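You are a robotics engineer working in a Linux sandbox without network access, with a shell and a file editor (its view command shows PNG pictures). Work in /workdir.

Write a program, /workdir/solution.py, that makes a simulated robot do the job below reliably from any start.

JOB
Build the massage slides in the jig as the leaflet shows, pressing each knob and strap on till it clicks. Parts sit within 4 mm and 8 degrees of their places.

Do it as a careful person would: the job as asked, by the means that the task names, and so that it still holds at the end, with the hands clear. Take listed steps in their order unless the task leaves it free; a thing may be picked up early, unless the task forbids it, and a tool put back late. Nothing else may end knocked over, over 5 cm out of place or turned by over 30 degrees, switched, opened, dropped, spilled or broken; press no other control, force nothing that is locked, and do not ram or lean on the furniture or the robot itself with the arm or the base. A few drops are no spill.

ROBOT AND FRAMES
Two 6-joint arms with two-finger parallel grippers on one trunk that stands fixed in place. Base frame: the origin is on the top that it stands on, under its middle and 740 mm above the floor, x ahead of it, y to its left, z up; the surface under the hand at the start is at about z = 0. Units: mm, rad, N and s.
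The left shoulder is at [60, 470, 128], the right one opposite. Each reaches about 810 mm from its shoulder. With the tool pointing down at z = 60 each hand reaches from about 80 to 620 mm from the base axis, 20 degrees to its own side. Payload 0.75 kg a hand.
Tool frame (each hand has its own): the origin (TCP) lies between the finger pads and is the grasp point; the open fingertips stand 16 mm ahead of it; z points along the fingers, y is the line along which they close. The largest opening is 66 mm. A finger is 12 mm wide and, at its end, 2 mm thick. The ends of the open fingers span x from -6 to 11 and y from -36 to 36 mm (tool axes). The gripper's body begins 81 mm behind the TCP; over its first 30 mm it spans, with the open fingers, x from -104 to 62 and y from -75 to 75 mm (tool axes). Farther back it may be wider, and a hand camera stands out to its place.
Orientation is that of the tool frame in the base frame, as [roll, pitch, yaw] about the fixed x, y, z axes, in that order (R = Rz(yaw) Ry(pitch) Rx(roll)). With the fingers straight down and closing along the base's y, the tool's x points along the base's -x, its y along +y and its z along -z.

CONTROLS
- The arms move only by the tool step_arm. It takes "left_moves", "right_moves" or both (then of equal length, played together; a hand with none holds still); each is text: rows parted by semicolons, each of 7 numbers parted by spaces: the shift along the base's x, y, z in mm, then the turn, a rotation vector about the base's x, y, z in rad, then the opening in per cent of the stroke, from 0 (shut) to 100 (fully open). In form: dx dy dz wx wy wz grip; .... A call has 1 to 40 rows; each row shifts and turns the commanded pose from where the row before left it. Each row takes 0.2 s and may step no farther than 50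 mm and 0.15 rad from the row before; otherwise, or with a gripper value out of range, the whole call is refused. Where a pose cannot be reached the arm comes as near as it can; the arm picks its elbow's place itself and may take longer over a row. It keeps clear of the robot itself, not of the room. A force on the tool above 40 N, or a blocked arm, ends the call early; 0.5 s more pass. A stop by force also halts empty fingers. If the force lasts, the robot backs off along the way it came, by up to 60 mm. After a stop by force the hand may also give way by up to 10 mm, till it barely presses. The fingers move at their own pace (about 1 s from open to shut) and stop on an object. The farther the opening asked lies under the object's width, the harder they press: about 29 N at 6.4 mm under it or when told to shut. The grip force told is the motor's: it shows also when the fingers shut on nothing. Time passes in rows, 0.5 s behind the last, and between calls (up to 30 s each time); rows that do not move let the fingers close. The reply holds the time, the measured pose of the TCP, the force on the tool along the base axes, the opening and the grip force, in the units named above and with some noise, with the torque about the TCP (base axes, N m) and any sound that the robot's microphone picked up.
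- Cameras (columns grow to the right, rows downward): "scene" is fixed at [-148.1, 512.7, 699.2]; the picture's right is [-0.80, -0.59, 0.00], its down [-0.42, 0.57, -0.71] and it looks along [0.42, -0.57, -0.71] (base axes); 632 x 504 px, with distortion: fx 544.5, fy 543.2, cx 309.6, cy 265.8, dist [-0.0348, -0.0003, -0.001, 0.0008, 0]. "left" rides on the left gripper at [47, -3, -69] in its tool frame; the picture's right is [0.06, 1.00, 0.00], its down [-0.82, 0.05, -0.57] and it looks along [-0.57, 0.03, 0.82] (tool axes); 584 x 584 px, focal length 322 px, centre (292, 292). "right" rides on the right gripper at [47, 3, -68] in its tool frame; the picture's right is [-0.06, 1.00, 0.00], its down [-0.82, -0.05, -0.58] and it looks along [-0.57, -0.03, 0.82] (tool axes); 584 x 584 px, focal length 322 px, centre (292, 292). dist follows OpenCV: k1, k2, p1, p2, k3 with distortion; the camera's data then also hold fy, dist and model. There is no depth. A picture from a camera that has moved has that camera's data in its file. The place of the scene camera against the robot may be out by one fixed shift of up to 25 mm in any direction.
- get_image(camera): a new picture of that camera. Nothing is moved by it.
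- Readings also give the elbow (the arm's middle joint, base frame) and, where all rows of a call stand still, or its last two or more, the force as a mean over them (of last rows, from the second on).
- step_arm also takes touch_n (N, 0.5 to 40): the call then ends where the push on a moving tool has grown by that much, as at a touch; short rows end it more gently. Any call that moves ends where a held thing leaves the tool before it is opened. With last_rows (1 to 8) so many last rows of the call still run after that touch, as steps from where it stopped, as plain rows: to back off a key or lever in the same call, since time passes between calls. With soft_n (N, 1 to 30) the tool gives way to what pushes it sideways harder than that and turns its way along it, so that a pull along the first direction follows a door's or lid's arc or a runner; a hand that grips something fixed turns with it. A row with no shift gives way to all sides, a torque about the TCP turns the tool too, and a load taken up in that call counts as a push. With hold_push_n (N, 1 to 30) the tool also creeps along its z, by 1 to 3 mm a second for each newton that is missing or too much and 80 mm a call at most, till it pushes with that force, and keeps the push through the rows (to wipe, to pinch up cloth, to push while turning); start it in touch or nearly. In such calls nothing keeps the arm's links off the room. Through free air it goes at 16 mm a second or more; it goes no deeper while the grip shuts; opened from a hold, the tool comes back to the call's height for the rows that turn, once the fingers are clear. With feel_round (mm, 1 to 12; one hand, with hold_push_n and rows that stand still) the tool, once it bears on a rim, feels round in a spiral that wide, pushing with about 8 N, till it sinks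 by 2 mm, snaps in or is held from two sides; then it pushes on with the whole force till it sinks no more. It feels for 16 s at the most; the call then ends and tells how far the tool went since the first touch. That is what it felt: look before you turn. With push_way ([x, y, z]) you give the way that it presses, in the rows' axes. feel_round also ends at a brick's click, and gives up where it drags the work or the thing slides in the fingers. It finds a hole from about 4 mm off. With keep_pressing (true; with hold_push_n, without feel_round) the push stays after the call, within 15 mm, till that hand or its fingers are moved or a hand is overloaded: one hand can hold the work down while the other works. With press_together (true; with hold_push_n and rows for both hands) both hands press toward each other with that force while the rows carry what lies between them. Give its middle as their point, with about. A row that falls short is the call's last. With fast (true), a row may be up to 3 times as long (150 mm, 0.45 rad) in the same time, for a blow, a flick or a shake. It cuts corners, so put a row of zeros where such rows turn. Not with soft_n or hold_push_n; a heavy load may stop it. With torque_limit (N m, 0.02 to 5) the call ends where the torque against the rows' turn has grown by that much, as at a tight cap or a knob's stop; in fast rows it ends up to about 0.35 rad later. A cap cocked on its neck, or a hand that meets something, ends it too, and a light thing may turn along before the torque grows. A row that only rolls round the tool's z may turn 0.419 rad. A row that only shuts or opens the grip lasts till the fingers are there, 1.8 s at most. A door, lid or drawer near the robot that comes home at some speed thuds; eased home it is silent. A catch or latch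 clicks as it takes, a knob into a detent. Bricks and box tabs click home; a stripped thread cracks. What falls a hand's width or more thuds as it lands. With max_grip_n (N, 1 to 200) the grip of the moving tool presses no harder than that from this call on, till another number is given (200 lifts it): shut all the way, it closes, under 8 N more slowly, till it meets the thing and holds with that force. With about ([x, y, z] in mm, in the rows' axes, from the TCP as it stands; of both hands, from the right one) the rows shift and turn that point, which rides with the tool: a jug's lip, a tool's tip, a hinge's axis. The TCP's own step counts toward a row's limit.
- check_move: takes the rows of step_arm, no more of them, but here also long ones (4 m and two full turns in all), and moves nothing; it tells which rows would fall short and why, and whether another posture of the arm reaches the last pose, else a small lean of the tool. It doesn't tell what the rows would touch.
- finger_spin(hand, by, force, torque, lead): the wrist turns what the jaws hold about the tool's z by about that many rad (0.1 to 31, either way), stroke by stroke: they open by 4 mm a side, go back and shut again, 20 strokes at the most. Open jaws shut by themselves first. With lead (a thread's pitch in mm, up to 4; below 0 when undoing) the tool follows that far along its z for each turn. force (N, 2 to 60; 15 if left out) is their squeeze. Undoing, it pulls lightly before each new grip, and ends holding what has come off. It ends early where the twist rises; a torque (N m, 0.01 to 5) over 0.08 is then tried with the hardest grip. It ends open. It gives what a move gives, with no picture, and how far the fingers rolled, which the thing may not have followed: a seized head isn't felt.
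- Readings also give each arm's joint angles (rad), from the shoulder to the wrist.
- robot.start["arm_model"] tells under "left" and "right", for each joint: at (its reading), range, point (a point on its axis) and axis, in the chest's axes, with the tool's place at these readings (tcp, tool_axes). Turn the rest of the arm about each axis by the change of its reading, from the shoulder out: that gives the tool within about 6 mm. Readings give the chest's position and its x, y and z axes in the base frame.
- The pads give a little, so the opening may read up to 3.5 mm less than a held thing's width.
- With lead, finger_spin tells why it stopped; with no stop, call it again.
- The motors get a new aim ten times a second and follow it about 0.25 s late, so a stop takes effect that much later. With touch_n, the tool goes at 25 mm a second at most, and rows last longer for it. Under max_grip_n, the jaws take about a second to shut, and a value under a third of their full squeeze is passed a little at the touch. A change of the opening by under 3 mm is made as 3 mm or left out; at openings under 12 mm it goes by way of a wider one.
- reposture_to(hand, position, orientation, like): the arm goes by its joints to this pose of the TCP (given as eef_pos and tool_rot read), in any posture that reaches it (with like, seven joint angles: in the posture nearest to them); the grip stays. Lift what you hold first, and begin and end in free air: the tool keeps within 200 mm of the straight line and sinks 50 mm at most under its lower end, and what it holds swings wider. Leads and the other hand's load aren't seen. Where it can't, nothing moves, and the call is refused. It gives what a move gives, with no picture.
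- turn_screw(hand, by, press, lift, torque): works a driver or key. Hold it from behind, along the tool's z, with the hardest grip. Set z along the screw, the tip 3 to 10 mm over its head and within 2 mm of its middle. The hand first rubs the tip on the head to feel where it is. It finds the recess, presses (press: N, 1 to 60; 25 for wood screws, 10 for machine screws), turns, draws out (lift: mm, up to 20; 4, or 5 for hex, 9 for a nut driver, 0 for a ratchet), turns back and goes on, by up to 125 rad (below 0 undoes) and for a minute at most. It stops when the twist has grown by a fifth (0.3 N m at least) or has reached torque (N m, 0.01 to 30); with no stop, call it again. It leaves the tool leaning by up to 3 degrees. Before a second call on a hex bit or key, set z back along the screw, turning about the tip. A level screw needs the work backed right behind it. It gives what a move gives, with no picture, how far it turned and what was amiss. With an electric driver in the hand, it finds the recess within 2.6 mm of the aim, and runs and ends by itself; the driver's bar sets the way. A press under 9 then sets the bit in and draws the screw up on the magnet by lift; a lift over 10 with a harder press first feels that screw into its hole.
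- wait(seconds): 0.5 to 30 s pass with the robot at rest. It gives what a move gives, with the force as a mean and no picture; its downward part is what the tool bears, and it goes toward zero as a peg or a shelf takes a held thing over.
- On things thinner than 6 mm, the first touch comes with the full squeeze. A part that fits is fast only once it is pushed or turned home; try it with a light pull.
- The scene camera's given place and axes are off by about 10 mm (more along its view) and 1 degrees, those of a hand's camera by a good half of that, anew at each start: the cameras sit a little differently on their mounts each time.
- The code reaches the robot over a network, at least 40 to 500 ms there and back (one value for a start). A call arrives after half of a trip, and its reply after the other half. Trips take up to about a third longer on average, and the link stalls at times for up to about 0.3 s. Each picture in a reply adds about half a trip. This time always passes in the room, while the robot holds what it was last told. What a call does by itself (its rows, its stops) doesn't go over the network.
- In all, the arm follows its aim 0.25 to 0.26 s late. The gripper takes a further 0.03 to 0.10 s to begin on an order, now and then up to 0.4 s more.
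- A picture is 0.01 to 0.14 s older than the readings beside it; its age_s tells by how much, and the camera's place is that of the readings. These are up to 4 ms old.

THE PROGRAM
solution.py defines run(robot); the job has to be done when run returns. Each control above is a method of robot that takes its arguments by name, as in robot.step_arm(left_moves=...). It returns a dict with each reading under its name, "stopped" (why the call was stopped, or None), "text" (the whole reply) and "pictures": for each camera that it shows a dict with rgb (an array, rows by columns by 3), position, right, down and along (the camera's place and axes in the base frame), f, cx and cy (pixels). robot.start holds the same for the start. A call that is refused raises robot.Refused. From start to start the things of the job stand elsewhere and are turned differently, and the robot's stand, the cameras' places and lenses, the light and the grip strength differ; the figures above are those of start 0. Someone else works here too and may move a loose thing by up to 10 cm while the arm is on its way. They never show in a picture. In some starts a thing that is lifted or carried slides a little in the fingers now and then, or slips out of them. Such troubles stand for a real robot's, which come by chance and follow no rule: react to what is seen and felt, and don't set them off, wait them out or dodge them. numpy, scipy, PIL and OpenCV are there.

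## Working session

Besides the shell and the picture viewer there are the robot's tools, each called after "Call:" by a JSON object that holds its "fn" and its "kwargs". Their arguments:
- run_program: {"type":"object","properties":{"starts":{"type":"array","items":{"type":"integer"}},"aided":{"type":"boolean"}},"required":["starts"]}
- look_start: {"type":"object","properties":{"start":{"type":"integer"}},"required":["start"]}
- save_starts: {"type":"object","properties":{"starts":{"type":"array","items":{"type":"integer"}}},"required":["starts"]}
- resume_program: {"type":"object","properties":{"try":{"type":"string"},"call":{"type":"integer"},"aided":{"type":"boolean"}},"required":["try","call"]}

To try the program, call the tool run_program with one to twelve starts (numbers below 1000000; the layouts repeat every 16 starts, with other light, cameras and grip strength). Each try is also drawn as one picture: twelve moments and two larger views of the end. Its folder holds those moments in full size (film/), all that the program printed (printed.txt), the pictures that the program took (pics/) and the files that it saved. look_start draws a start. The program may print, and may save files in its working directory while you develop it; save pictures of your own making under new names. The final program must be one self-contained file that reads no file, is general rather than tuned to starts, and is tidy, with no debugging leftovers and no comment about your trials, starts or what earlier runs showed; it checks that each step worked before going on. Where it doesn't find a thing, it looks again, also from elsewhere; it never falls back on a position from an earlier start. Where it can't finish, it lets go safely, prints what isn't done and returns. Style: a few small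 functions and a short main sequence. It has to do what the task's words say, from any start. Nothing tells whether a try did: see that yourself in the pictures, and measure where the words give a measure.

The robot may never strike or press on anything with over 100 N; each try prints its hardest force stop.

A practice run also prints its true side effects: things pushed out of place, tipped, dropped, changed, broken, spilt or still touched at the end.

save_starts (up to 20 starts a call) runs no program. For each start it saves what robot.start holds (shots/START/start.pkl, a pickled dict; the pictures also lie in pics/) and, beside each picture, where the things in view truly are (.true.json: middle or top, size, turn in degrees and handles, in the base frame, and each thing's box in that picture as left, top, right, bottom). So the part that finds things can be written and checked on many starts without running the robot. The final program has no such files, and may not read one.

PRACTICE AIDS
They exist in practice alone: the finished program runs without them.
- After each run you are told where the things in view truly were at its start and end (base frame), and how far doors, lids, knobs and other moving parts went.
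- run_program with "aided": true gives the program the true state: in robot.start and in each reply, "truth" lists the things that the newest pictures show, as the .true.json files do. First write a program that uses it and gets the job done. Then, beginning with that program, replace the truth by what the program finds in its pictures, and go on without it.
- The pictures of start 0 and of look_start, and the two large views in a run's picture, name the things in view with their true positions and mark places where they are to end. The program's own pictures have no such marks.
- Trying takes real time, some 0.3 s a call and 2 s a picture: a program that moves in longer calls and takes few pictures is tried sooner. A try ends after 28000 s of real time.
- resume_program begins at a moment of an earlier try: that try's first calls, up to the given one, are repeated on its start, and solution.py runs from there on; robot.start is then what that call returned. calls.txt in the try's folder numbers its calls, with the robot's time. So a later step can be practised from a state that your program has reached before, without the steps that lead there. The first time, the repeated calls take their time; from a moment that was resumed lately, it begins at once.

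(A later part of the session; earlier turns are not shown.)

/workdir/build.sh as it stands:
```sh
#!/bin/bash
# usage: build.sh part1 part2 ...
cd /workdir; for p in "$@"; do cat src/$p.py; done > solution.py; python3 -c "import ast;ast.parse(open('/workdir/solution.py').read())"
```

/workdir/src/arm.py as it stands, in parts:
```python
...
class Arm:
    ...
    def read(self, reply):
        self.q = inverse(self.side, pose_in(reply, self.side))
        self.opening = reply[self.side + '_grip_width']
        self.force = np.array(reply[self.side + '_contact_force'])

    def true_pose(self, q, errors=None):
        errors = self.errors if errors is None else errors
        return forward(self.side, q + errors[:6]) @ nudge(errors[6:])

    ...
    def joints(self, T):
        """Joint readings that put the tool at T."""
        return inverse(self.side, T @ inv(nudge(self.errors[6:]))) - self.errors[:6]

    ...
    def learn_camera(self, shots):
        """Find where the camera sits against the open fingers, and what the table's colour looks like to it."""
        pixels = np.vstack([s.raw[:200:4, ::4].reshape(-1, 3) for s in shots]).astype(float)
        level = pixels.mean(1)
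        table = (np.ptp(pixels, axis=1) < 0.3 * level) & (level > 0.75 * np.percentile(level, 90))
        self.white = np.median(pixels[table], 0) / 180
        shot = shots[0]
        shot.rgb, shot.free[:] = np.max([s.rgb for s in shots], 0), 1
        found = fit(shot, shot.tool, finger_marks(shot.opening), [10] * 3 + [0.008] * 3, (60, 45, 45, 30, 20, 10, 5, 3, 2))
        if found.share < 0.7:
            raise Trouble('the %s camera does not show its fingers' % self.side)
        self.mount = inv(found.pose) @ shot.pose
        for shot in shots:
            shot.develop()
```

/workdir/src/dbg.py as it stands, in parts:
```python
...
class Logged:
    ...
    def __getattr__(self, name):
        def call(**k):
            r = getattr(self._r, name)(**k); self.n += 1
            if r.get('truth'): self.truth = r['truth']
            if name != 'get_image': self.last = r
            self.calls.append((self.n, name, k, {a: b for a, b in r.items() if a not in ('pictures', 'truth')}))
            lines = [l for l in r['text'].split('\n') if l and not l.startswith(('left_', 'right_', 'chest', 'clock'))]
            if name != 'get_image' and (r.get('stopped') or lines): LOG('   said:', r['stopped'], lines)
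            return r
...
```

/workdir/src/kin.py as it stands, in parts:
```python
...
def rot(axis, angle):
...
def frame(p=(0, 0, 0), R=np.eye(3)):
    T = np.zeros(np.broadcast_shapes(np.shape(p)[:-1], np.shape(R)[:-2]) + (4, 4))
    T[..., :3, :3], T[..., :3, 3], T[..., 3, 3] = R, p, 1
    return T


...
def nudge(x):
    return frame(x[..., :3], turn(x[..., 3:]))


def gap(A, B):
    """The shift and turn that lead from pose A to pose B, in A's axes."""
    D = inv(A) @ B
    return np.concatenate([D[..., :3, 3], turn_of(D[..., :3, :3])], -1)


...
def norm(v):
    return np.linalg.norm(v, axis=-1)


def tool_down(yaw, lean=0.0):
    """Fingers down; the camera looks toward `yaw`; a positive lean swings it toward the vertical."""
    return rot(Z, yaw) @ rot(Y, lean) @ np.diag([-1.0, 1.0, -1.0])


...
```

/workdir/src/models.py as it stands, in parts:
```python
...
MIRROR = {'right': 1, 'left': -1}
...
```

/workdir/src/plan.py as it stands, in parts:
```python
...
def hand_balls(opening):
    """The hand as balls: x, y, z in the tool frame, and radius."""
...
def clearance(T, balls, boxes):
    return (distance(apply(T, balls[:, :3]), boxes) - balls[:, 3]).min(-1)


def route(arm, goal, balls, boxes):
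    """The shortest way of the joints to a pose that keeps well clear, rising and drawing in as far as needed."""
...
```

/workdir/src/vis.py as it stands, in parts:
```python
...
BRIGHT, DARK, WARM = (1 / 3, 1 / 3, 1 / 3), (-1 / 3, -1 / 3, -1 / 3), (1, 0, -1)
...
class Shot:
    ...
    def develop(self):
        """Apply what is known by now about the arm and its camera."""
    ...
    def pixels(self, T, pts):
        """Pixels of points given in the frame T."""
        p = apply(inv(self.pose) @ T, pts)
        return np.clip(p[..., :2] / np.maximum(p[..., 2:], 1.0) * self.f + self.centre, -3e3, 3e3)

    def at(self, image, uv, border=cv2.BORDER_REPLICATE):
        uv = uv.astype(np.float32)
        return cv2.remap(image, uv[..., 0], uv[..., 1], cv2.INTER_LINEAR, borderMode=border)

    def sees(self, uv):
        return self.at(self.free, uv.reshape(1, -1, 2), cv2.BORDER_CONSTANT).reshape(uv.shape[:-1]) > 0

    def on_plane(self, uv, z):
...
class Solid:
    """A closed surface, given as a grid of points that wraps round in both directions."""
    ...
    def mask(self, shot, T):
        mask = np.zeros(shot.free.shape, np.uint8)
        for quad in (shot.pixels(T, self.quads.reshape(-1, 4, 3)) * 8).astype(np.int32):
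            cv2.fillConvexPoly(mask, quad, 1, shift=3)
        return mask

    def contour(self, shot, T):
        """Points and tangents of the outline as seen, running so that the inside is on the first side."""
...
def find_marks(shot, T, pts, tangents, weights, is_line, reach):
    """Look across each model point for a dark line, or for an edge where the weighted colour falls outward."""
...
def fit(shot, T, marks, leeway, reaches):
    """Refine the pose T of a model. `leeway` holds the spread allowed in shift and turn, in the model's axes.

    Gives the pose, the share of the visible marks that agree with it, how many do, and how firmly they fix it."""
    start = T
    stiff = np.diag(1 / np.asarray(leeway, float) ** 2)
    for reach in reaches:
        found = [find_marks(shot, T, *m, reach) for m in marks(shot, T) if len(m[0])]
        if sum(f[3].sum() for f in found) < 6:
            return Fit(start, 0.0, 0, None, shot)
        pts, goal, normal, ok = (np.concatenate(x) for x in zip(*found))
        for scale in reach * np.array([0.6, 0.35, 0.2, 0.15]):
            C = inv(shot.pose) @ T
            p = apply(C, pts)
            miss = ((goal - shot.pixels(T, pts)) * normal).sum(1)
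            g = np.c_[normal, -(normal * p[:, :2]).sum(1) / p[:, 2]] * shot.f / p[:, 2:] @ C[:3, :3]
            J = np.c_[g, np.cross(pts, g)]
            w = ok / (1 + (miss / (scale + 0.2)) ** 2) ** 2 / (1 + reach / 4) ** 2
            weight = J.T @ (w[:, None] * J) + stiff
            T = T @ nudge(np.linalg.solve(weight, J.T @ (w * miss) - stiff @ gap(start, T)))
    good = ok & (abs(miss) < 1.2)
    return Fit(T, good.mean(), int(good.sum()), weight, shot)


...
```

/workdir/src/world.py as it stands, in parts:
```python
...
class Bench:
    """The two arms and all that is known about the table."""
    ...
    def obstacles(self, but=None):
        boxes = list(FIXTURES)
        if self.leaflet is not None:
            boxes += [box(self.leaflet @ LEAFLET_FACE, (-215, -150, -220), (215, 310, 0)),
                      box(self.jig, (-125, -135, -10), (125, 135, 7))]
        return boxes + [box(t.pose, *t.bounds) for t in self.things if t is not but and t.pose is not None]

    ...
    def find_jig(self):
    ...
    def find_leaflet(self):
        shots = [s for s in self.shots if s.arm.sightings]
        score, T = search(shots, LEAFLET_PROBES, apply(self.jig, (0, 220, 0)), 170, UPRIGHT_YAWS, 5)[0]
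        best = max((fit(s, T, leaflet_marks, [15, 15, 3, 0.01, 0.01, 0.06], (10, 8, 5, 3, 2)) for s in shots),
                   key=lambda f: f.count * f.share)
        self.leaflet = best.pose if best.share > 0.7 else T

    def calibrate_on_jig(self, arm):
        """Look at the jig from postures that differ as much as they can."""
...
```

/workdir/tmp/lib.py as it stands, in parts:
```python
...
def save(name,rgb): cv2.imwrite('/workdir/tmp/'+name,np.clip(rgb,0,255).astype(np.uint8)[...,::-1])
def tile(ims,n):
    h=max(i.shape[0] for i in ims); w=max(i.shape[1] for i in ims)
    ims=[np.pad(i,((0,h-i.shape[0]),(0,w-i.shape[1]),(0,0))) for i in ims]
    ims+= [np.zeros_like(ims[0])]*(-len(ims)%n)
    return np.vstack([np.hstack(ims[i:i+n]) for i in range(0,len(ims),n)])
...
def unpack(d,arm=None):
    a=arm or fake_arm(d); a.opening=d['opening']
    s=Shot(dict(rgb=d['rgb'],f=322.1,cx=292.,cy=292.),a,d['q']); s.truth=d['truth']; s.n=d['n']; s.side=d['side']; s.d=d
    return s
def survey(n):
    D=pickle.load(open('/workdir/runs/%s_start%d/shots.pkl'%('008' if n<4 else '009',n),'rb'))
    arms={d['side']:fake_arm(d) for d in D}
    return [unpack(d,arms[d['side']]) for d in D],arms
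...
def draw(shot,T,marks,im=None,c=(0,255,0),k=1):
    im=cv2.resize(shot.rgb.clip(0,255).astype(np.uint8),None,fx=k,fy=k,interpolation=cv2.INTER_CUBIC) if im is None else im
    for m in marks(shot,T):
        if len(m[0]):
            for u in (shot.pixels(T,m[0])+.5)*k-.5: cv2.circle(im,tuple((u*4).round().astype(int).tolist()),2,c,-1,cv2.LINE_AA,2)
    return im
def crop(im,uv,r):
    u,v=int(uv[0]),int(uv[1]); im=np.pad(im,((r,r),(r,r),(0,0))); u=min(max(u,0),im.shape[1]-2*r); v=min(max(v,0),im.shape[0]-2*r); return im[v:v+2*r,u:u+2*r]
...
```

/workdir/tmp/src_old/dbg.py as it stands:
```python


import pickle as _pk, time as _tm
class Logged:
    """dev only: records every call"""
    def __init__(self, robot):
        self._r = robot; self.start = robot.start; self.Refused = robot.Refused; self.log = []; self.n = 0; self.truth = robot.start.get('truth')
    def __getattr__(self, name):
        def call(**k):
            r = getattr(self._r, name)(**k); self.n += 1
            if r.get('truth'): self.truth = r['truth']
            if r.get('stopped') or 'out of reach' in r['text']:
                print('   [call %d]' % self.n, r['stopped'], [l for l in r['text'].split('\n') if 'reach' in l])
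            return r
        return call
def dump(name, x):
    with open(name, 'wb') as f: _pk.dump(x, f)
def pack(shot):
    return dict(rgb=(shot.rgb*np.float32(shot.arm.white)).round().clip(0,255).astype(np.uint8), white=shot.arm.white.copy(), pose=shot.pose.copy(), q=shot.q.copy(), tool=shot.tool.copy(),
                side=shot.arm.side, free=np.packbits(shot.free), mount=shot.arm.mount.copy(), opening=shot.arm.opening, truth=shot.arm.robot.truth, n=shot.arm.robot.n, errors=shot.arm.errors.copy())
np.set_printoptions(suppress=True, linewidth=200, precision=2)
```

```bash
cd /workdir && python3 - <<'EOF'
s=open('/workdir/src/vis.py').read()
s=s.replace('''        return self.at(self.free, uv.reshape(1, -1, 2), cv2.BORDER_CONSTANT).reshape(uv.shape[:-1]) > 0
''','''        u, v = np.moveaxis(np.rint(uv).astype(int).clip(0, np.array(self.free.shape[::-1]) - 1), -1, 0)
        return self.free[v, u] > 0
''')
open('/workdir/src/vis.py','w').write(s)
s=open('/workdir/src/arm.py').read()
s=s.replace("shot.rgb, shot.free[:] = np","shot.rgb, shot.free[3:-3, 3:-3] = np")
open('/workdir/src/arm.py','w').write(s)
EOF
cat > tmp/t6.py <<'EOF'
exec(open('/workdir/tmp/lib.py').read())
for p in ('plan','world'): exec(open('src/%s.py'%p).read())
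LOG=print
for n in (5,9):
    S,arms=survey(n)
    for a in arms.values():
        m=a.mount; a.mount=frame((47,3*MIRROR[a.side],-68),m[:3,:3]); mine=[s for s in S if s.arm is a]; [s.develop() for s in mine]; a.learn_camera(mine); print(gap(m,a.mount))
    b=Bench.__new__(Bench); b.arms=arms; b.shots=S; b.things=[]; b.leaflet=None; b.find_jig(); b.find_leaflet()
    def look_from(arm,T):
        t=time.time(); p=route(arm,T,hand_balls(66),b.obstacles()); print(len(p),clearance(arm.true_pose(p),hand_balls(66),b.obstacles()).min().round(),T[:3,3].round(),'%.2fs'%(time.time()-t)); arm.q=p[-1]; return S[0]
    b.look_from=look_from
    for a in arms.values(): a.q=a.joints(frame((280, -MIRROR[a.side] * 620, 320), tool_down(0))); b.calibrate_on_jig(a)
EOF
python3 tmp/t6.py; python3 -m pyflakes --version
```

```text
[-0.1  -0.06  0.02 -0.    0.   -0.  ]
[ 0.08  0.05 -0.02  0.   -0.   -0.  ]
53 37.0 [ 232. -120.  133.] 0.07s
  cal left [-1.36  0.91  1.28  0.62  0.43 -0.78] None
16 61.0 [ 244. -141.  166.] 0.05s
  cal left [-1.33  0.79  0.88  0.25  0.82 -0.4 ] None
10 85.0 [ 277. -198.  121.] 0.05s
  cal left [-1.3   0.43  0.37  0.2   0.96 -0.31] None
16 90.0 [277. -85. 264.] 0.05s
  cal left [-1.18  0.82  0.53 -0.07  1.34  0.13] None
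20 126.0 [266. -46. 223.] 0.06s
  cal left [-1.15  1.13  1.23 -0.14  0.78  0.22] None
23 70.0 [ 333. -169.  101.] 0.06s
  cal left [-1.06  0.54  0.72 -0.63  0.68  0.86] None
calibrated left [ 325.64 -296.98] [0. 0. 0. 0. 0. 0.] [0. 0. 0.] [0. 0. 0.] 1.4594821422110156 0.5438656522907696
19 195.0 [ 324. -533.  277.] 0.04s
  cal right [-0.55  1.54  1.48  0.44  1.91 -2.  ] None
36 152.0 [ 287. -288.  184.] 0.06s
  cal right [ 0.89  1.7   1.9  -0.36  1.26 -1.86] None
55 22.0 [ 186. -435.  176.] 0.08s
  cal right [-1.    2.45  2.43  0.66  1.75 -1.69] None
29 37.0 [ 271. -389.  152.] 0.06s
  cal right [-0.03  2.01  2.27  0.49  1.12 -1.23] None
32 77.0 [ 183. -378.  208.] 0.06s
  cal right [ 0.87  2.47  2.26 -0.2   1.31  0.39] None
32 42.0 [ 136. -346.  176.] 0.06s
  cal right [ 2.06  2.27  2.37 -0.7   1.65  1.85] None
calibrated right [ 325.64 -296.98] [ 0.   -0.35  0.01  1.3  -1.38 -2.09] [-0.01  0.    0.17] [-0.2  -0.24 -0.13] 1.4594821422110156 0.5438656522907696
[ 0.07 -0.09 -0.   -0.   -0.   -0.  ]
[ 0.19 -0.06  0.04 -0.   -0.    0.  ]
56 73.0 [256. -27. 156.] 0.08s
  cal left [-1.31  0.6   0.45  0.34  1.82 -1.76] None
42 88.0 [247.  88. 123.] 0.07s
  cal left [-1.25  1.41  1.95  0.69  0.5  -0.98] None
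28 67.0 [181. 261. 175.] 0.05s
  cal left [-1.05  2.32  2.49  0.03  0.54 -0.01] None
28 67.0 [301. 113. 123.] 0.06s
  cal left [-0.84  1.4   1.94 -0.66  0.48  0.99] None
44 91.0 [339.   3. 171.] 0.07s
  cal left [-1.03  0.62  0.4  -0.    1.79  1.34] None
29 134.0 [462. 222. 224.] 0.06s
  cal left [-0.28  0.93  0.92 -0.69  1.73  1.77] None
calibrated left [321.33  -0.9 ] [-0.29 -0.4  -0.52  0.14 -0.26 -1.06] [ 0.02 -0.2  -0.09] [ 0.5   0.14 -0.07] 1.0893302489447636 0.33168368711558766
50 136.0 [343.  -7. 169.] 0.08s
  cal right [ 1.01  0.62  0.39  0.02  1.8  -1.34] None
34 142.0 [ 333. -226.  263.] 0.07s
  cal right [ 0.47  1.55  1.53  0.49  1.35 -1.14] None
40 62.0 [ 182. -265.  171.] 0.06s
  cal right [ 0.99  2.34  2.5   0.09  0.54 -0.09] None
55 62.0 [284. -23. 246.] 0.08s
  cal right [1.09 0.79 0.42 0.02 1.93 0.84] None
41 87.0 [247. -92. 119.] 0.07s
  cal right [ 1.24  1.43  1.97 -0.66  0.48  0.98] None
38 24.0 [232.  37. 138.] 0.07s
  cal right [ 1.41  0.54  0.43 -0.48  1.85  1.84] None
calibrated right [321.33  -0.9 ] [ 0.68 -0.73 -0.09 -1.26 -0.53  0.3 ] [ 0.01  0.19 -0.01] [ 0.07 -0.13  0.02] 1.0893302489447636 0.33168368711558766
python3.13: No module named pyflakes
```

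```bash
cd /workdir && ./build.sh kin vis models arm calib plan world dbg exp3
```

```text
(no output)
```

Call:
{"fn": "run_program", "kwargs": {"starts": [9], "aided": true}}

```text
start 9: the program ran to its end; ended at 430 s after 115 calls; force stops 0; side effects: none; picture: runs/011_start9/film.png
truly, at the start (base frame, mm): left-foot massage sole middle [350.0, 450.0, 15.0], turned 58.0 degrees; right-foot massage sole middle [272.0, -390.0, 15.0], turned 63.0 degrees; large red knob middle [246.0, 175.0, 12.0], turned -94.0 degrees; ribbed green knob middle [294.0, 171.0, 11.0], turned -94.0 degrees; small white knob middle [250.0, 223.0, 11.0], turned -94.0 degrees; ribbed green knob middle [202.0, 226.0, 11.0], turned -94.0 degrees; large red knob middle [150.0, 182.0, 12.0], turned -94.0 degrees; ribbed green knob middle [198.0, 178.0, 11.0], turned -94.0 degrees; large red knob middle [298.0, 219.0, 12.0], turned -94.0 degrees; small white knob middle [154.0, 230.0, 11.0], turned -94.0 degrees; sandal strap middle [482.0, 266.0, 26.0], turned 173.0 degrees; large red knob middle [354.0, -226.0, 12.0], turned -93.0 degrees; ribbed green knob middle [261.0, -173.0, 11.0], turned -93.0 degrees; small white knob middle [258.0, -221.0, 11.0], turned -93.0 degrees; ribbed green knob middle [308.0, -176.0, 11.0], turned -93.0 degrees; large red knob middle [306.0, -224.0, 12.0], turned -93.0 degrees
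truly, at the end (base frame, mm): left-foot massage sole middle [350.0, 450.0, 15.0], turned 58.0 degrees; right-foot massage sole middle [272.0, -390.0, 15.0], turned 63.0 degrees; large red knob middle [246.0, 175.0, 12.0], turned -94.0 degrees; ribbed green knob middle [294.0, 171.0, 11.0], turned -94.0 degrees; small white knob middle [250.0, 223.0, 11.0], turned -94.0 degrees; ribbed green knob middle [202.0, 226.0, 11.0], turned -94.0 degrees; large red knob middle [150.0, 182.0, 12.0], turned -94.0 degrees; ribbed green knob middle [198.0, 178.0, 11.0], turned -94.0 degrees; large red knob middle [298.0, 219.0, 12.0], turned -94.0 degrees; small white knob middle [154.0, 230.0, 11.0], turned -94.0 degrees; sandal strap middle [482.0, 266.0, 26.0], turned 173.0 degrees; large red knob middle [354.0, -226.0, 12.0], turned -93.0 degrees; ribbed green knob middle [261.0, -173.0, 11.0], turned -93.0 degrees; small white knob middle [258.0, -221.0, 11.0], turned -93.0 degrees; ribbed green knob middle [308.0, -176.0, 11.0], turned -93.0 degrees; large red knob middle [306.0, -224.0, 12.0], turned -93.0 degrees
```

```bash
cd /workdir && cut -c1-220 runs/011_start9/log.txt; cat >> tmp/lib.py <<'EOF'
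def load(run,name='shots.pkl'):
    D=pickle.load(open(glob.glob('/workdir/runs/%s*/'%run)[0]+name,'rb')); return [unpack(d) for d in D]
EOF
cat > tmp/t7.py <<'EOF'
exec(open('/workdir/tmp/lib.py').read())
S=load('011')
ims=[]
for s in S:
    if s.d['tag']=='strap':
        T=frame((482,266,26),rot(Z,np.radians(173))); im=s.rgb.clip(0,255); im=(255*(im/255)**.55).astype(np.uint8)
        ims.append(cv2.resize(crop(im,s.pixels(T,[0,0,0]),130),None,fx=1.6,fy=1.6))
save('a.png',tile(ims,4))
save('b.png',tile([s.rgb[:400] for s in S if s.d['tag']=='knob'][:9],3))
EOF
python3 tmp/t7.py
```

```text
[1]    said: None ["right joints allow a turn about the tool's z of: [2.967, -2.967]"]
[2]    said: None ["right joints allow a turn about the tool's z of: [3.665, -2.443]"]
[3]    said: None ["left joints allow a turn about the tool's z of: [1.92, -4.189]"]
[5]    said: None ["left joints allow a turn about the tool's z of: [2.269, -3.665]"]
[7]    said: None ["left joints allow a turn about the tool's z of: [3.142, -2.793]"]
[9]    said: None ["left joints allow a turn about the tool's z of: [2.967, -2.967]"]
[11]    said: None ["left joints allow a turn about the tool's z of: [3.665, -2.269]"]
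[13]    said: None ["left joints allow a turn about the tool's z of: [3.84, -2.094]"]
[15]    said: None ["left joints allow a turn about the tool's z of: [4.189, -1.745]"]
[17]    said: None ["left joints allow a turn about the tool's z of: [2.443, -3.665]"]
[18]    said: None ["right joints allow a turn about the tool's z of: [4.189, -1.92]"]
[20]    said: None ["right joints allow a turn about the tool's z of: [3.665, -2.269]"]
[22]    said: None ["right joints allow a turn about the tool's z of: [2.793, -3.142]"]
[24]    said: None ["right joints allow a turn about the tool's z of: [2.967, -2.967]"]
[25]    said: None ["right joints allow a turn about the tool's z of: [2.967, -2.967]"]
[27]    said: None ["right joints allow a turn about the tool's z of: [2.269, -3.665]"]
[29]    said: None ["right joints allow a turn about the tool's z of: [2.094, -3.84]"]
[31]    said: None ["right joints allow a turn about the tool's z of: [1.745, -4.189]"]
[33]    said: None ["right joints allow a turn about the tool's z of: [4.363, -1.571]"]
[34]    said: None ["right joints allow a turn about the tool's z of: [4.363, -1.571]"]
[35]   cal right [ 1.01  0.62  0.38  0.02  1.81 -1.34] (np.float64(0.8992537313432836), 482)
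[36]    said: None ["right joints allow a turn about the tool's z of: [4.189, -1.745]"]
[37]    said: None ["right joints allow a turn about the tool's z of: [4.189, -1.92]"]
[38]   cal right [ 0.48  1.56  1.54  0.49  1.35 -1.14] (np.float64(0.7614138438880707), 517)
[39]    said: None ["right joints allow a turn about the tool's z of: [3.142, -2.793]"]
[40]    said: None ["right joints allow a turn about the tool's z of: [3.142, -2.793]"]
[41]   cal right [ 1.    2.34  2.5   0.07  0.54 -0.07] (np.float64(0.7166921898928025), 468)
[42]    said: None ["right joints allow a turn about the tool's z of: [2.443, -3.491]"]
[43]    said: None ["right joints allow a turn about the tool's z of: [2.094, -3.84]"]
[44]   cal right [1.09 0.78 0.41 0.02 1.94 0.84] (np.float64(0.8948194662480377), 570)
[45]    said: None ["right joints allow a turn about the tool's z of: [2.094, -4.014]"]
[46]    said: None ["right joints allow a turn about the tool's z of: [2.094, -4.014]"]
[47]   cal right [ 1.24  1.43  1.97 -0.66  0.48  0.99] (np.float64(0.7546848381601363), 443)
[48]    said: None ["right joints allow a turn about the tool's z of: [1.047, -4.887]"]
[49]    said: None ["right joints allow a turn about the tool's z of: [1.222, -4.887]"]
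[50]   cal right [ 1.41  0.53  0.41 -0.48  1.85  1.84] (np.float64(0.8658536585365854), 497)
[50] calibrated right [322.46  -1.51] [ 0.18 -0.4   0.02 -1.22 -0.38 -0.32] [-0.57  0.63  0.45] [ 0.11 -0.08 -0.02] 2.23 0.6
[51]    said: None ["right joints allow a turn about the tool's z of: [2.094, -3.84]"]
[52]    said: None ["right joints allow a turn about the tool's z of: [3.665, -2.443]"]
[53]    said: None ["left joints allow a turn about the tool's z of: [4.363, -1.745]"]
[54]    said: None ["left joints allow a turn about the tool's z of: [4.712, -1.222]"]
[55]   cal left [-1.31  0.6   0.44  0.34  1.82 -1.75] (np.float64(0.8517887563884157), 500)
[56]    said: None ["left joints allow a turn about the tool's z of: [4.014, -1.92]"]
[57]    said: None ["left joints allow a turn about the tool's z of: [4.014, -2.094]"]
[58]   cal left [-1.25  1.41  1.95  0.69  0.5  -0.98] (np.float64(0.7783251231527094), 474)
[59]    said: None ["left joints allow a turn about the tool's z of: [2.967, -3.142]"]
[60]   cal left [-1.05  2.32  2.49  0.02  0.53 -0.  ] (np.float64(0.6859756097560976), 450)
[61]    said: None ["left joints allow a turn about the tool's z of: [1.92, -4.014]"]
[62]   cal left [-0.84  1.4   1.94 -0.66  0.48  0.99] (np.float64(0.7403993855606759), 482)
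[63]    said: None ["left joints allow a turn about the tool's z of: [1.745, -4.363]"]
[64]    said: None ["left joints allow a turn about the tool's z of: [1.571, -4.363]"]
[65]   cal left [-1.03  0.62  0.39 -0.    1.79  1.35] (np.float64(0.9012345679012346), 511)
[66]    said: None ["left joints allow a turn about the tool's z of: [1.222, -4.712]"]
[67]   cal left [-0.28  0.93  0.91 -0.69  1.73  1.76] (np.float64(0.7293233082706767), 485)
[67] calibrated left [322.57  -1.51] [-0.17 -0.14 -0.51 -0.   -0.34 -1.15] [-0.23 -0.41  0.47] [ 0.28  0.1  -0.08] 2.2 0.61
[68]    said: None ["left joints allow a turn about the tool's z of: [3.84, -2.094]"]
[69]    said: None ["left joints allow a turn about the tool's z of: [5.411, -0.524]"]
[71]    said: None ["left joints allow a turn about the tool's z of: [5.061, -0.873]"]
[73]    said: None ["left joints allow a turn about the tool's z of: [5.061, -0.873]"]
[75]    said: None ["left joints allow a turn about the tool's z of: [4.363, -1.571]"]
[77]    said: None ["left joints allow a turn about the tool's z of: [3.84, -2.094]"]
[79]    said: None ["left joints allow a turn about the tool's z of: [1.745, -4.189]"]
[80]    said: None ["left joints allow a turn about the tool's z of: [1.745, -4.189]"]
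[82]    said: None ["left joints allow a turn about the tool's z of: [1.571, -4.363]"]
[84]    said: None ["left joints allow a turn about the tool's z of: [0.873, -5.061]"]
[86]    said: None ["left joints allow a turn about the tool's z of: [0.873, -5.061]"]
[88]    said: None ["left joints allow a turn about the tool's z of: [0.873, -5.061]"]
[90]    said: None ["left joints allow a turn about the tool's z of: [0.349, -5.585]"]
[92]    said: None ["left joints allow a turn about the tool's z of: [3.142, -2.793]"]
[93]    said: None ["left joints allow a turn about the tool's z of: [5.411, -0.698]"]
[95]    said: None ["left joints allow a turn about the tool's z of: [5.236, -0.698]"]
[97]    said: None ["left joints allow a turn about the tool's z of: [4.538, -1.396]"]
[99]    said: None ["left joints allow a turn about the tool's z of: [4.014, -1.92]"]
[101]    said: None ["left joints allow a turn about the tool's z of: [3.316, -2.618]"]
[103]    said: None ["left joints allow a turn about the tool's z of: [1.92, -4.014]"]
[105]    said: None ["left joints allow a turn about the tool's z of: [1.571, -4.363]"]
[107]    said: None ["left joints allow a turn about the tool's z of: [0.873, -5.061]"]
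[109]    said: None ["left joints allow a turn about the tool's z of: [0.873, -5.061]"]
[111]    said: None ["left joints allow a turn about the tool's z of: [0.698, -5.236]"]
[113]    said: None ["left joints allow a turn about the tool's z of: [0.698, -5.236]"]
[115]    said: None ["left joints allow a turn about the tool's z of: [2.443, -3.665]"]
```

View /workdir/tmp/a.png

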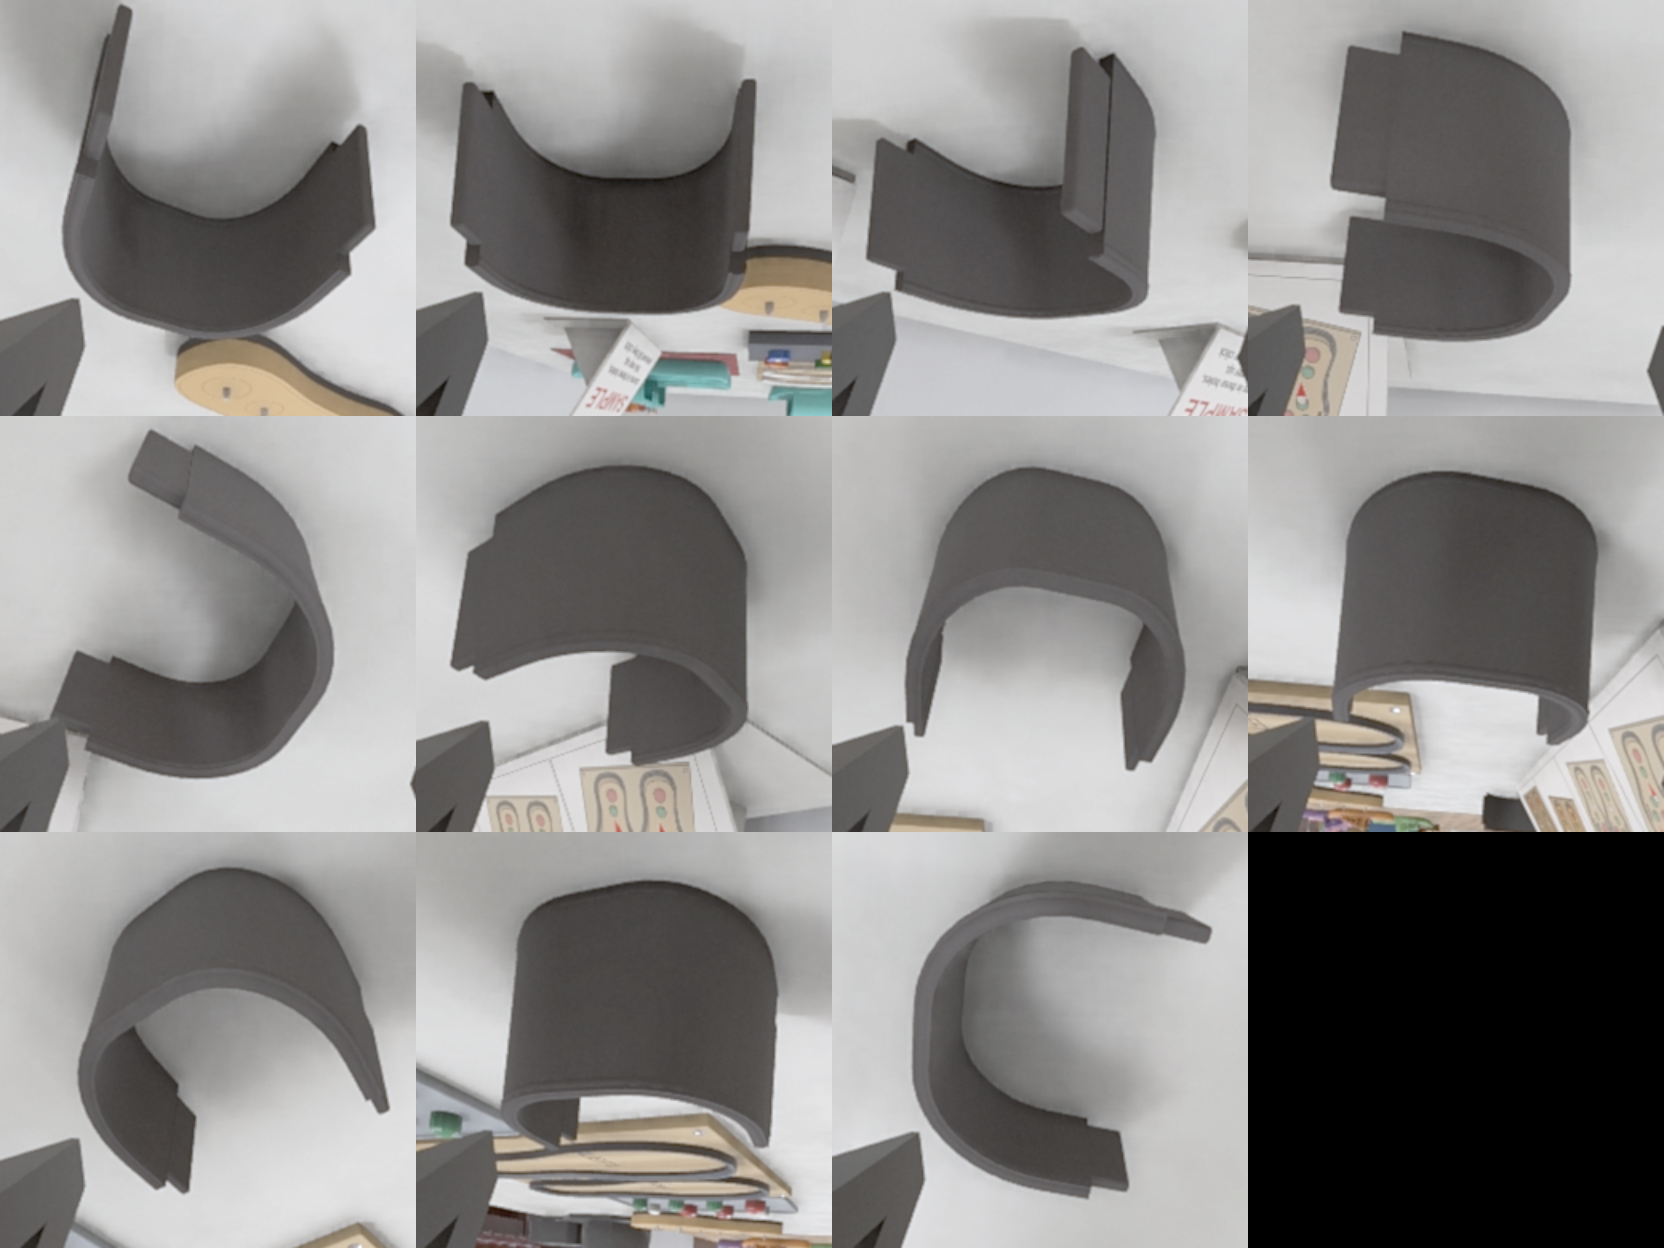

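View /workdir/tmp/b.png

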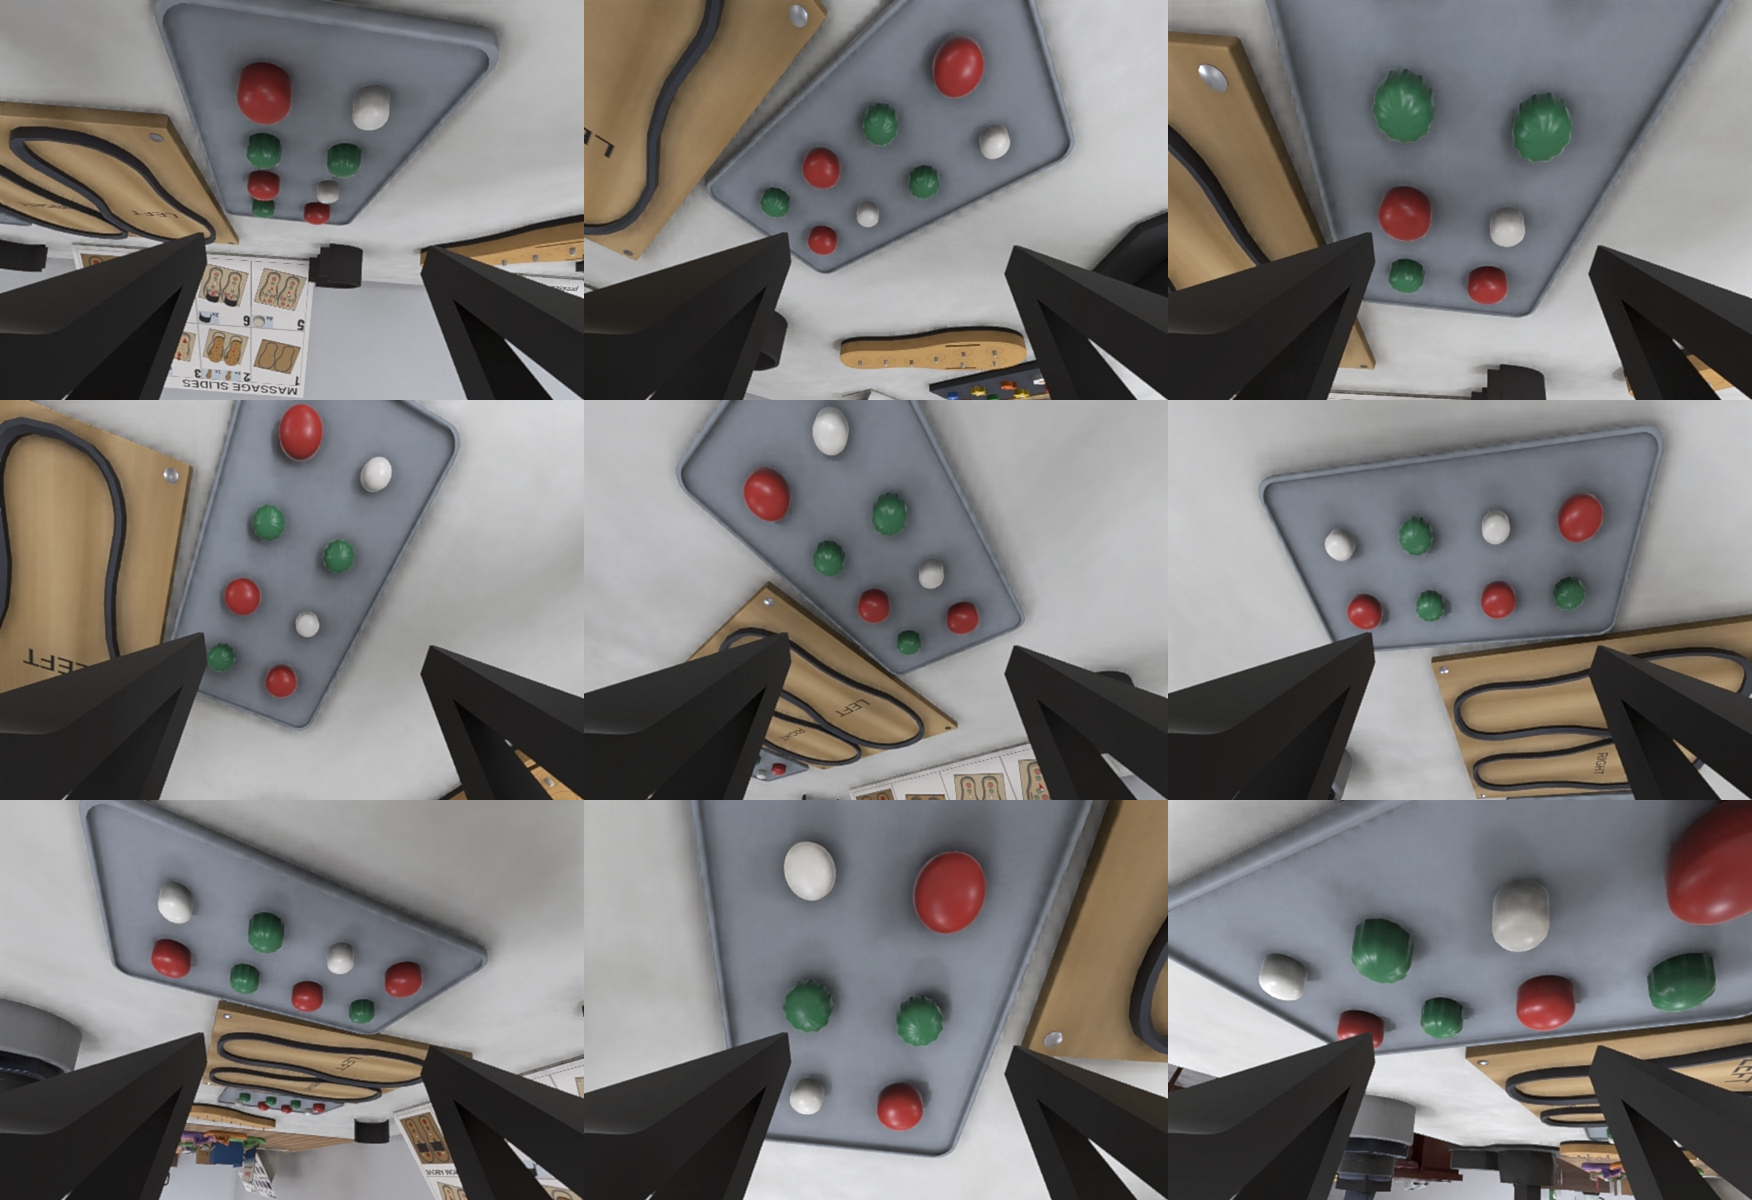

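```bash
cd /workdir && sed -i "s/if l and not l.startswith((/if l and 'joints allow' not in l and not l.startswith((/" src/dbg.py && python3 - <<'EOF'
s=open('/workdir/src/vis.py').read()
s=s.replace("self.quads.reshape(-1, 4, 3))","self.quads[norm(self.normals) > 1e-6])")
s=s.replace("    good = ok & (abs(miss) < 1.2)","    good = ok & (abs(miss) < np.maximum(1.2, 0.7 * shot.f / p[:, 2]))")
open('/workdir/src/vis.py','w').write(s)
EOF
cat > tmp/ba_strap.py <<'EOF'
exec(open('/workdir/tmp/lib.py').read())
S=[s for s in load('011') if s.d['tag']=='strap']
def strap(p):
    a,h,n,t,L,tw,tt,tx,ch,w,r=p
    ang=np.linspace(0,np.pi/2,400); c=np.c_[a*np.cos(ang)**(2/n),h*np.sin(ang)**(2/n)]
    d=np.gradient(c,axis=0); l=np.cumsum(norm(d))/100+np.unwrap(np.arctan2(d[:,1],d[:,0]))*.5
    k=np.linspace(l[0],l[-1],11); c=np.c_[np.interp(k,l,c[:,0]),np.interp(k,l,c[:,1])]
    c=np.vstack([c,c[-2::-1]*[-1,1]]); d=np.gradient(c,axis=0); d[0]=[0,1]; d[-1]=[0,-1]; nn=d[:,::-1]*[1,-1]/norm(d)[:,None]
    st=[(tx,-L,1,0,0,0),(tx,-L,1,0,tt/2-ch,tw-ch),(tx,-L+1.5,1,0,tt/2,tw),(tx,0,1,0,tt/2,tw)]
    st=st+[(*ci,*ni,t/2,w) for ci,ni in zip(c,nn)]+[(-x,z,-nx,nz,u,v) for x,z,nx,nz,u,v in st[::-1]]
    return np.array([[(x+i*u*nx,j*v,z+i*u*nz) for i,j in ((1,1),(1,-1),(-1,-1),(-1,1))] for x,z,nx,nz,u,v in st]),c
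p=np.array([37,55,2.8,5,11.5,20,4,36.5,.5,26,0])
def marks(p): so=Solid(strap(p)[0]); return lambda shot,T:[(*so.contour(shot,T),DARK,False)]
T0=frame((482,266,26),rot(Z,np.radians(173))@rot(X,np.pi/2))@frame((0,0,-23))
best=[]
for T in (T0,frame((482,266,26),rot(Z,np.radians(353))@rot(X,np.pi/2))@frame((0,0,-23)),frame((482,266,26),rot(Z,np.radians(83))@rot(X,np.pi/2))@frame((0,0,-23)),frame((482,266,26),rot(Z,np.radians(263))@rot(X,np.pi/2))@frame((0,0,-23))):
    F=[fit(s,T,marks(p),[5]*3+[.02,.05,.02],(20,12,8,5,3)) for s in S]; best.append((np.mean([f.share for f in F]),F)); print(best[-1][0])
F=max(best,key=lambda b:b[0])[1]
from scipy.spatial import cKDTree
Ts=[f.pose for f in F]
# silhouette chamfer: subpixel dark contours vs model outline
def obs(s,T,p):
    P,uv,nr,ok=find_marks(s,T,*marks(p)(s,T)[0],4); return P[ok],uv[ok],nr[ok]
for it in range(6):
    g=strap(p)[0]; O=[]
    A=np.vstack([g.reshape(-1,3)]*2); 
    def edges(g): return np.vstack([g.reshape(-1,3)]*2),np.vstack([np.roll(g,-1,0).reshape(-1,3),np.roll(g,-1,1).reshape(-1,3)])
    A,B=edges(g)
    for s,T in zip(S,Ts):
        P,uv,nr=obs(s,T,p); d=B-A; t=np.clip(((P[:,None]-A)*d).sum(2)/((d*d).sum(1)+1e-9),0,1); k=norm(A+t[...,None]*d-P[:,None]).argmin(1); O.append((k,t[np.arange(len(k)),k],uv,nr))
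    def res(x):
        A,B=edges(strap(x[:11])[0]); out=[]
        for s,T,(k,t,uv,nr),dx in zip(S,Ts,O,x[11:].reshape(-1,6)):
            out+=[((uv-s.pixels(T@nudge(dx),A[k]+t[:,None]*(B-A)[k]))*nr).sum(1)]
        return np.r_[np.concatenate(out),(x[9]-26)*300,(x[:11]-p)*.3,x[11:]*.1]
    r=optimize.least_squares(res,np.r_[p,np.zeros(6*len(S))],loss='cauchy',f_scale=.7,x_scale='jac',max_nfev=8); p=r.x[:11]; Ts=[T@nudge(dx) for T,dx in zip(Ts,r.x[11:].reshape(-1,6))]
    print(p,np.median(abs(r.fun)).round(2),np.percentile(abs(r.fun),90).round(2))
print(strap(p)[1][:11].round(1).tolist()); print(np.array([gap(Ts[0],T)*[1,1,1,57,57,57] for T in Ts]),Ts[0])
save('a.png',tile([crop(draw(s,T,marks(p),k=2),s.pixels(T,[0,0,23])*2,230) for s,T in zip(S,Ts)][:8],4))
EOF
python3 tmp/ba_strap.py
```

```text
0.9173287030515852
0.18484658610976215
0.33575761295735684
0.3793105239627687
[37.62 54.22  2.76  4.66 13.03 19.49  3.79 36.78  0.38 26.   -0.  ] 0.22 0.78
[37.6  54.15  2.77  4.63 13.   19.5   3.83 36.77  0.35 26.   -0.  ] 0.2 0.72
[37.6  54.12  2.77  4.62 13.02 19.48  3.83 36.77  0.34 26.   -0.  ] 0.2 0.72
[37.6  54.12  2.77  4.62 13.02 19.48  3.84 36.77  0.35 26.   -0.  ] 0.2 0.72
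[37.59 54.12  2.77  4.61 13.02 19.48  3.83 36.77  0.34 26.   -0.  ] 0.2 0.71
[37.59 54.12  2.77  4.61 13.02 19.48  3.84 36.77  0.35 26.   -0.  ] 0.2 0.72
[[37.6, 0.0], [37.3, 13.0], [36.3, 23.2], [34.3, 31.5], [31.6, 38.1], [28.4, 43.4], [24.6, 47.3], [20.4, 50.3], [15.4, 52.4], [9.2, 53.7], [0.0, 54.1]]
[[-0.   -0.   -0.   -0.   -0.    0.  ]
 [-0.98  0.52 -0.02 -0.12  0.41 -0.28]
 [-1.88  1.06 -0.11 -0.05  0.21 -0.28]
 [-2.75  1.52 -1.48  0.25  0.29  0.1 ]
 [-1.96  0.2  -1.64 -0.04  0.27 -0.  ]
 [-2.63  1.29 -2.87  0.17  0.41  0.08]
 [-0.92  1.01 -2.79  0.16  0.44  0.18]
 [-1.3   2.38 -2.97  0.46  0.15  0.31]
 [ 0.12  0.4  -2.64 -0.17 -0.14  0.2 ]
 [-0.06  1.14 -3.32  0.   -0.52  0.16]
 [ 0.12 -0.27 -1.84 -0.09  0.14 -0.06]] [[ -0.99  -0.     0.13 481.54]
 [  0.13  -0.     0.99 244.86]
 [ -0.     1.     0.    25.75]
 [  0.     0.     0.     1.  ]]
```

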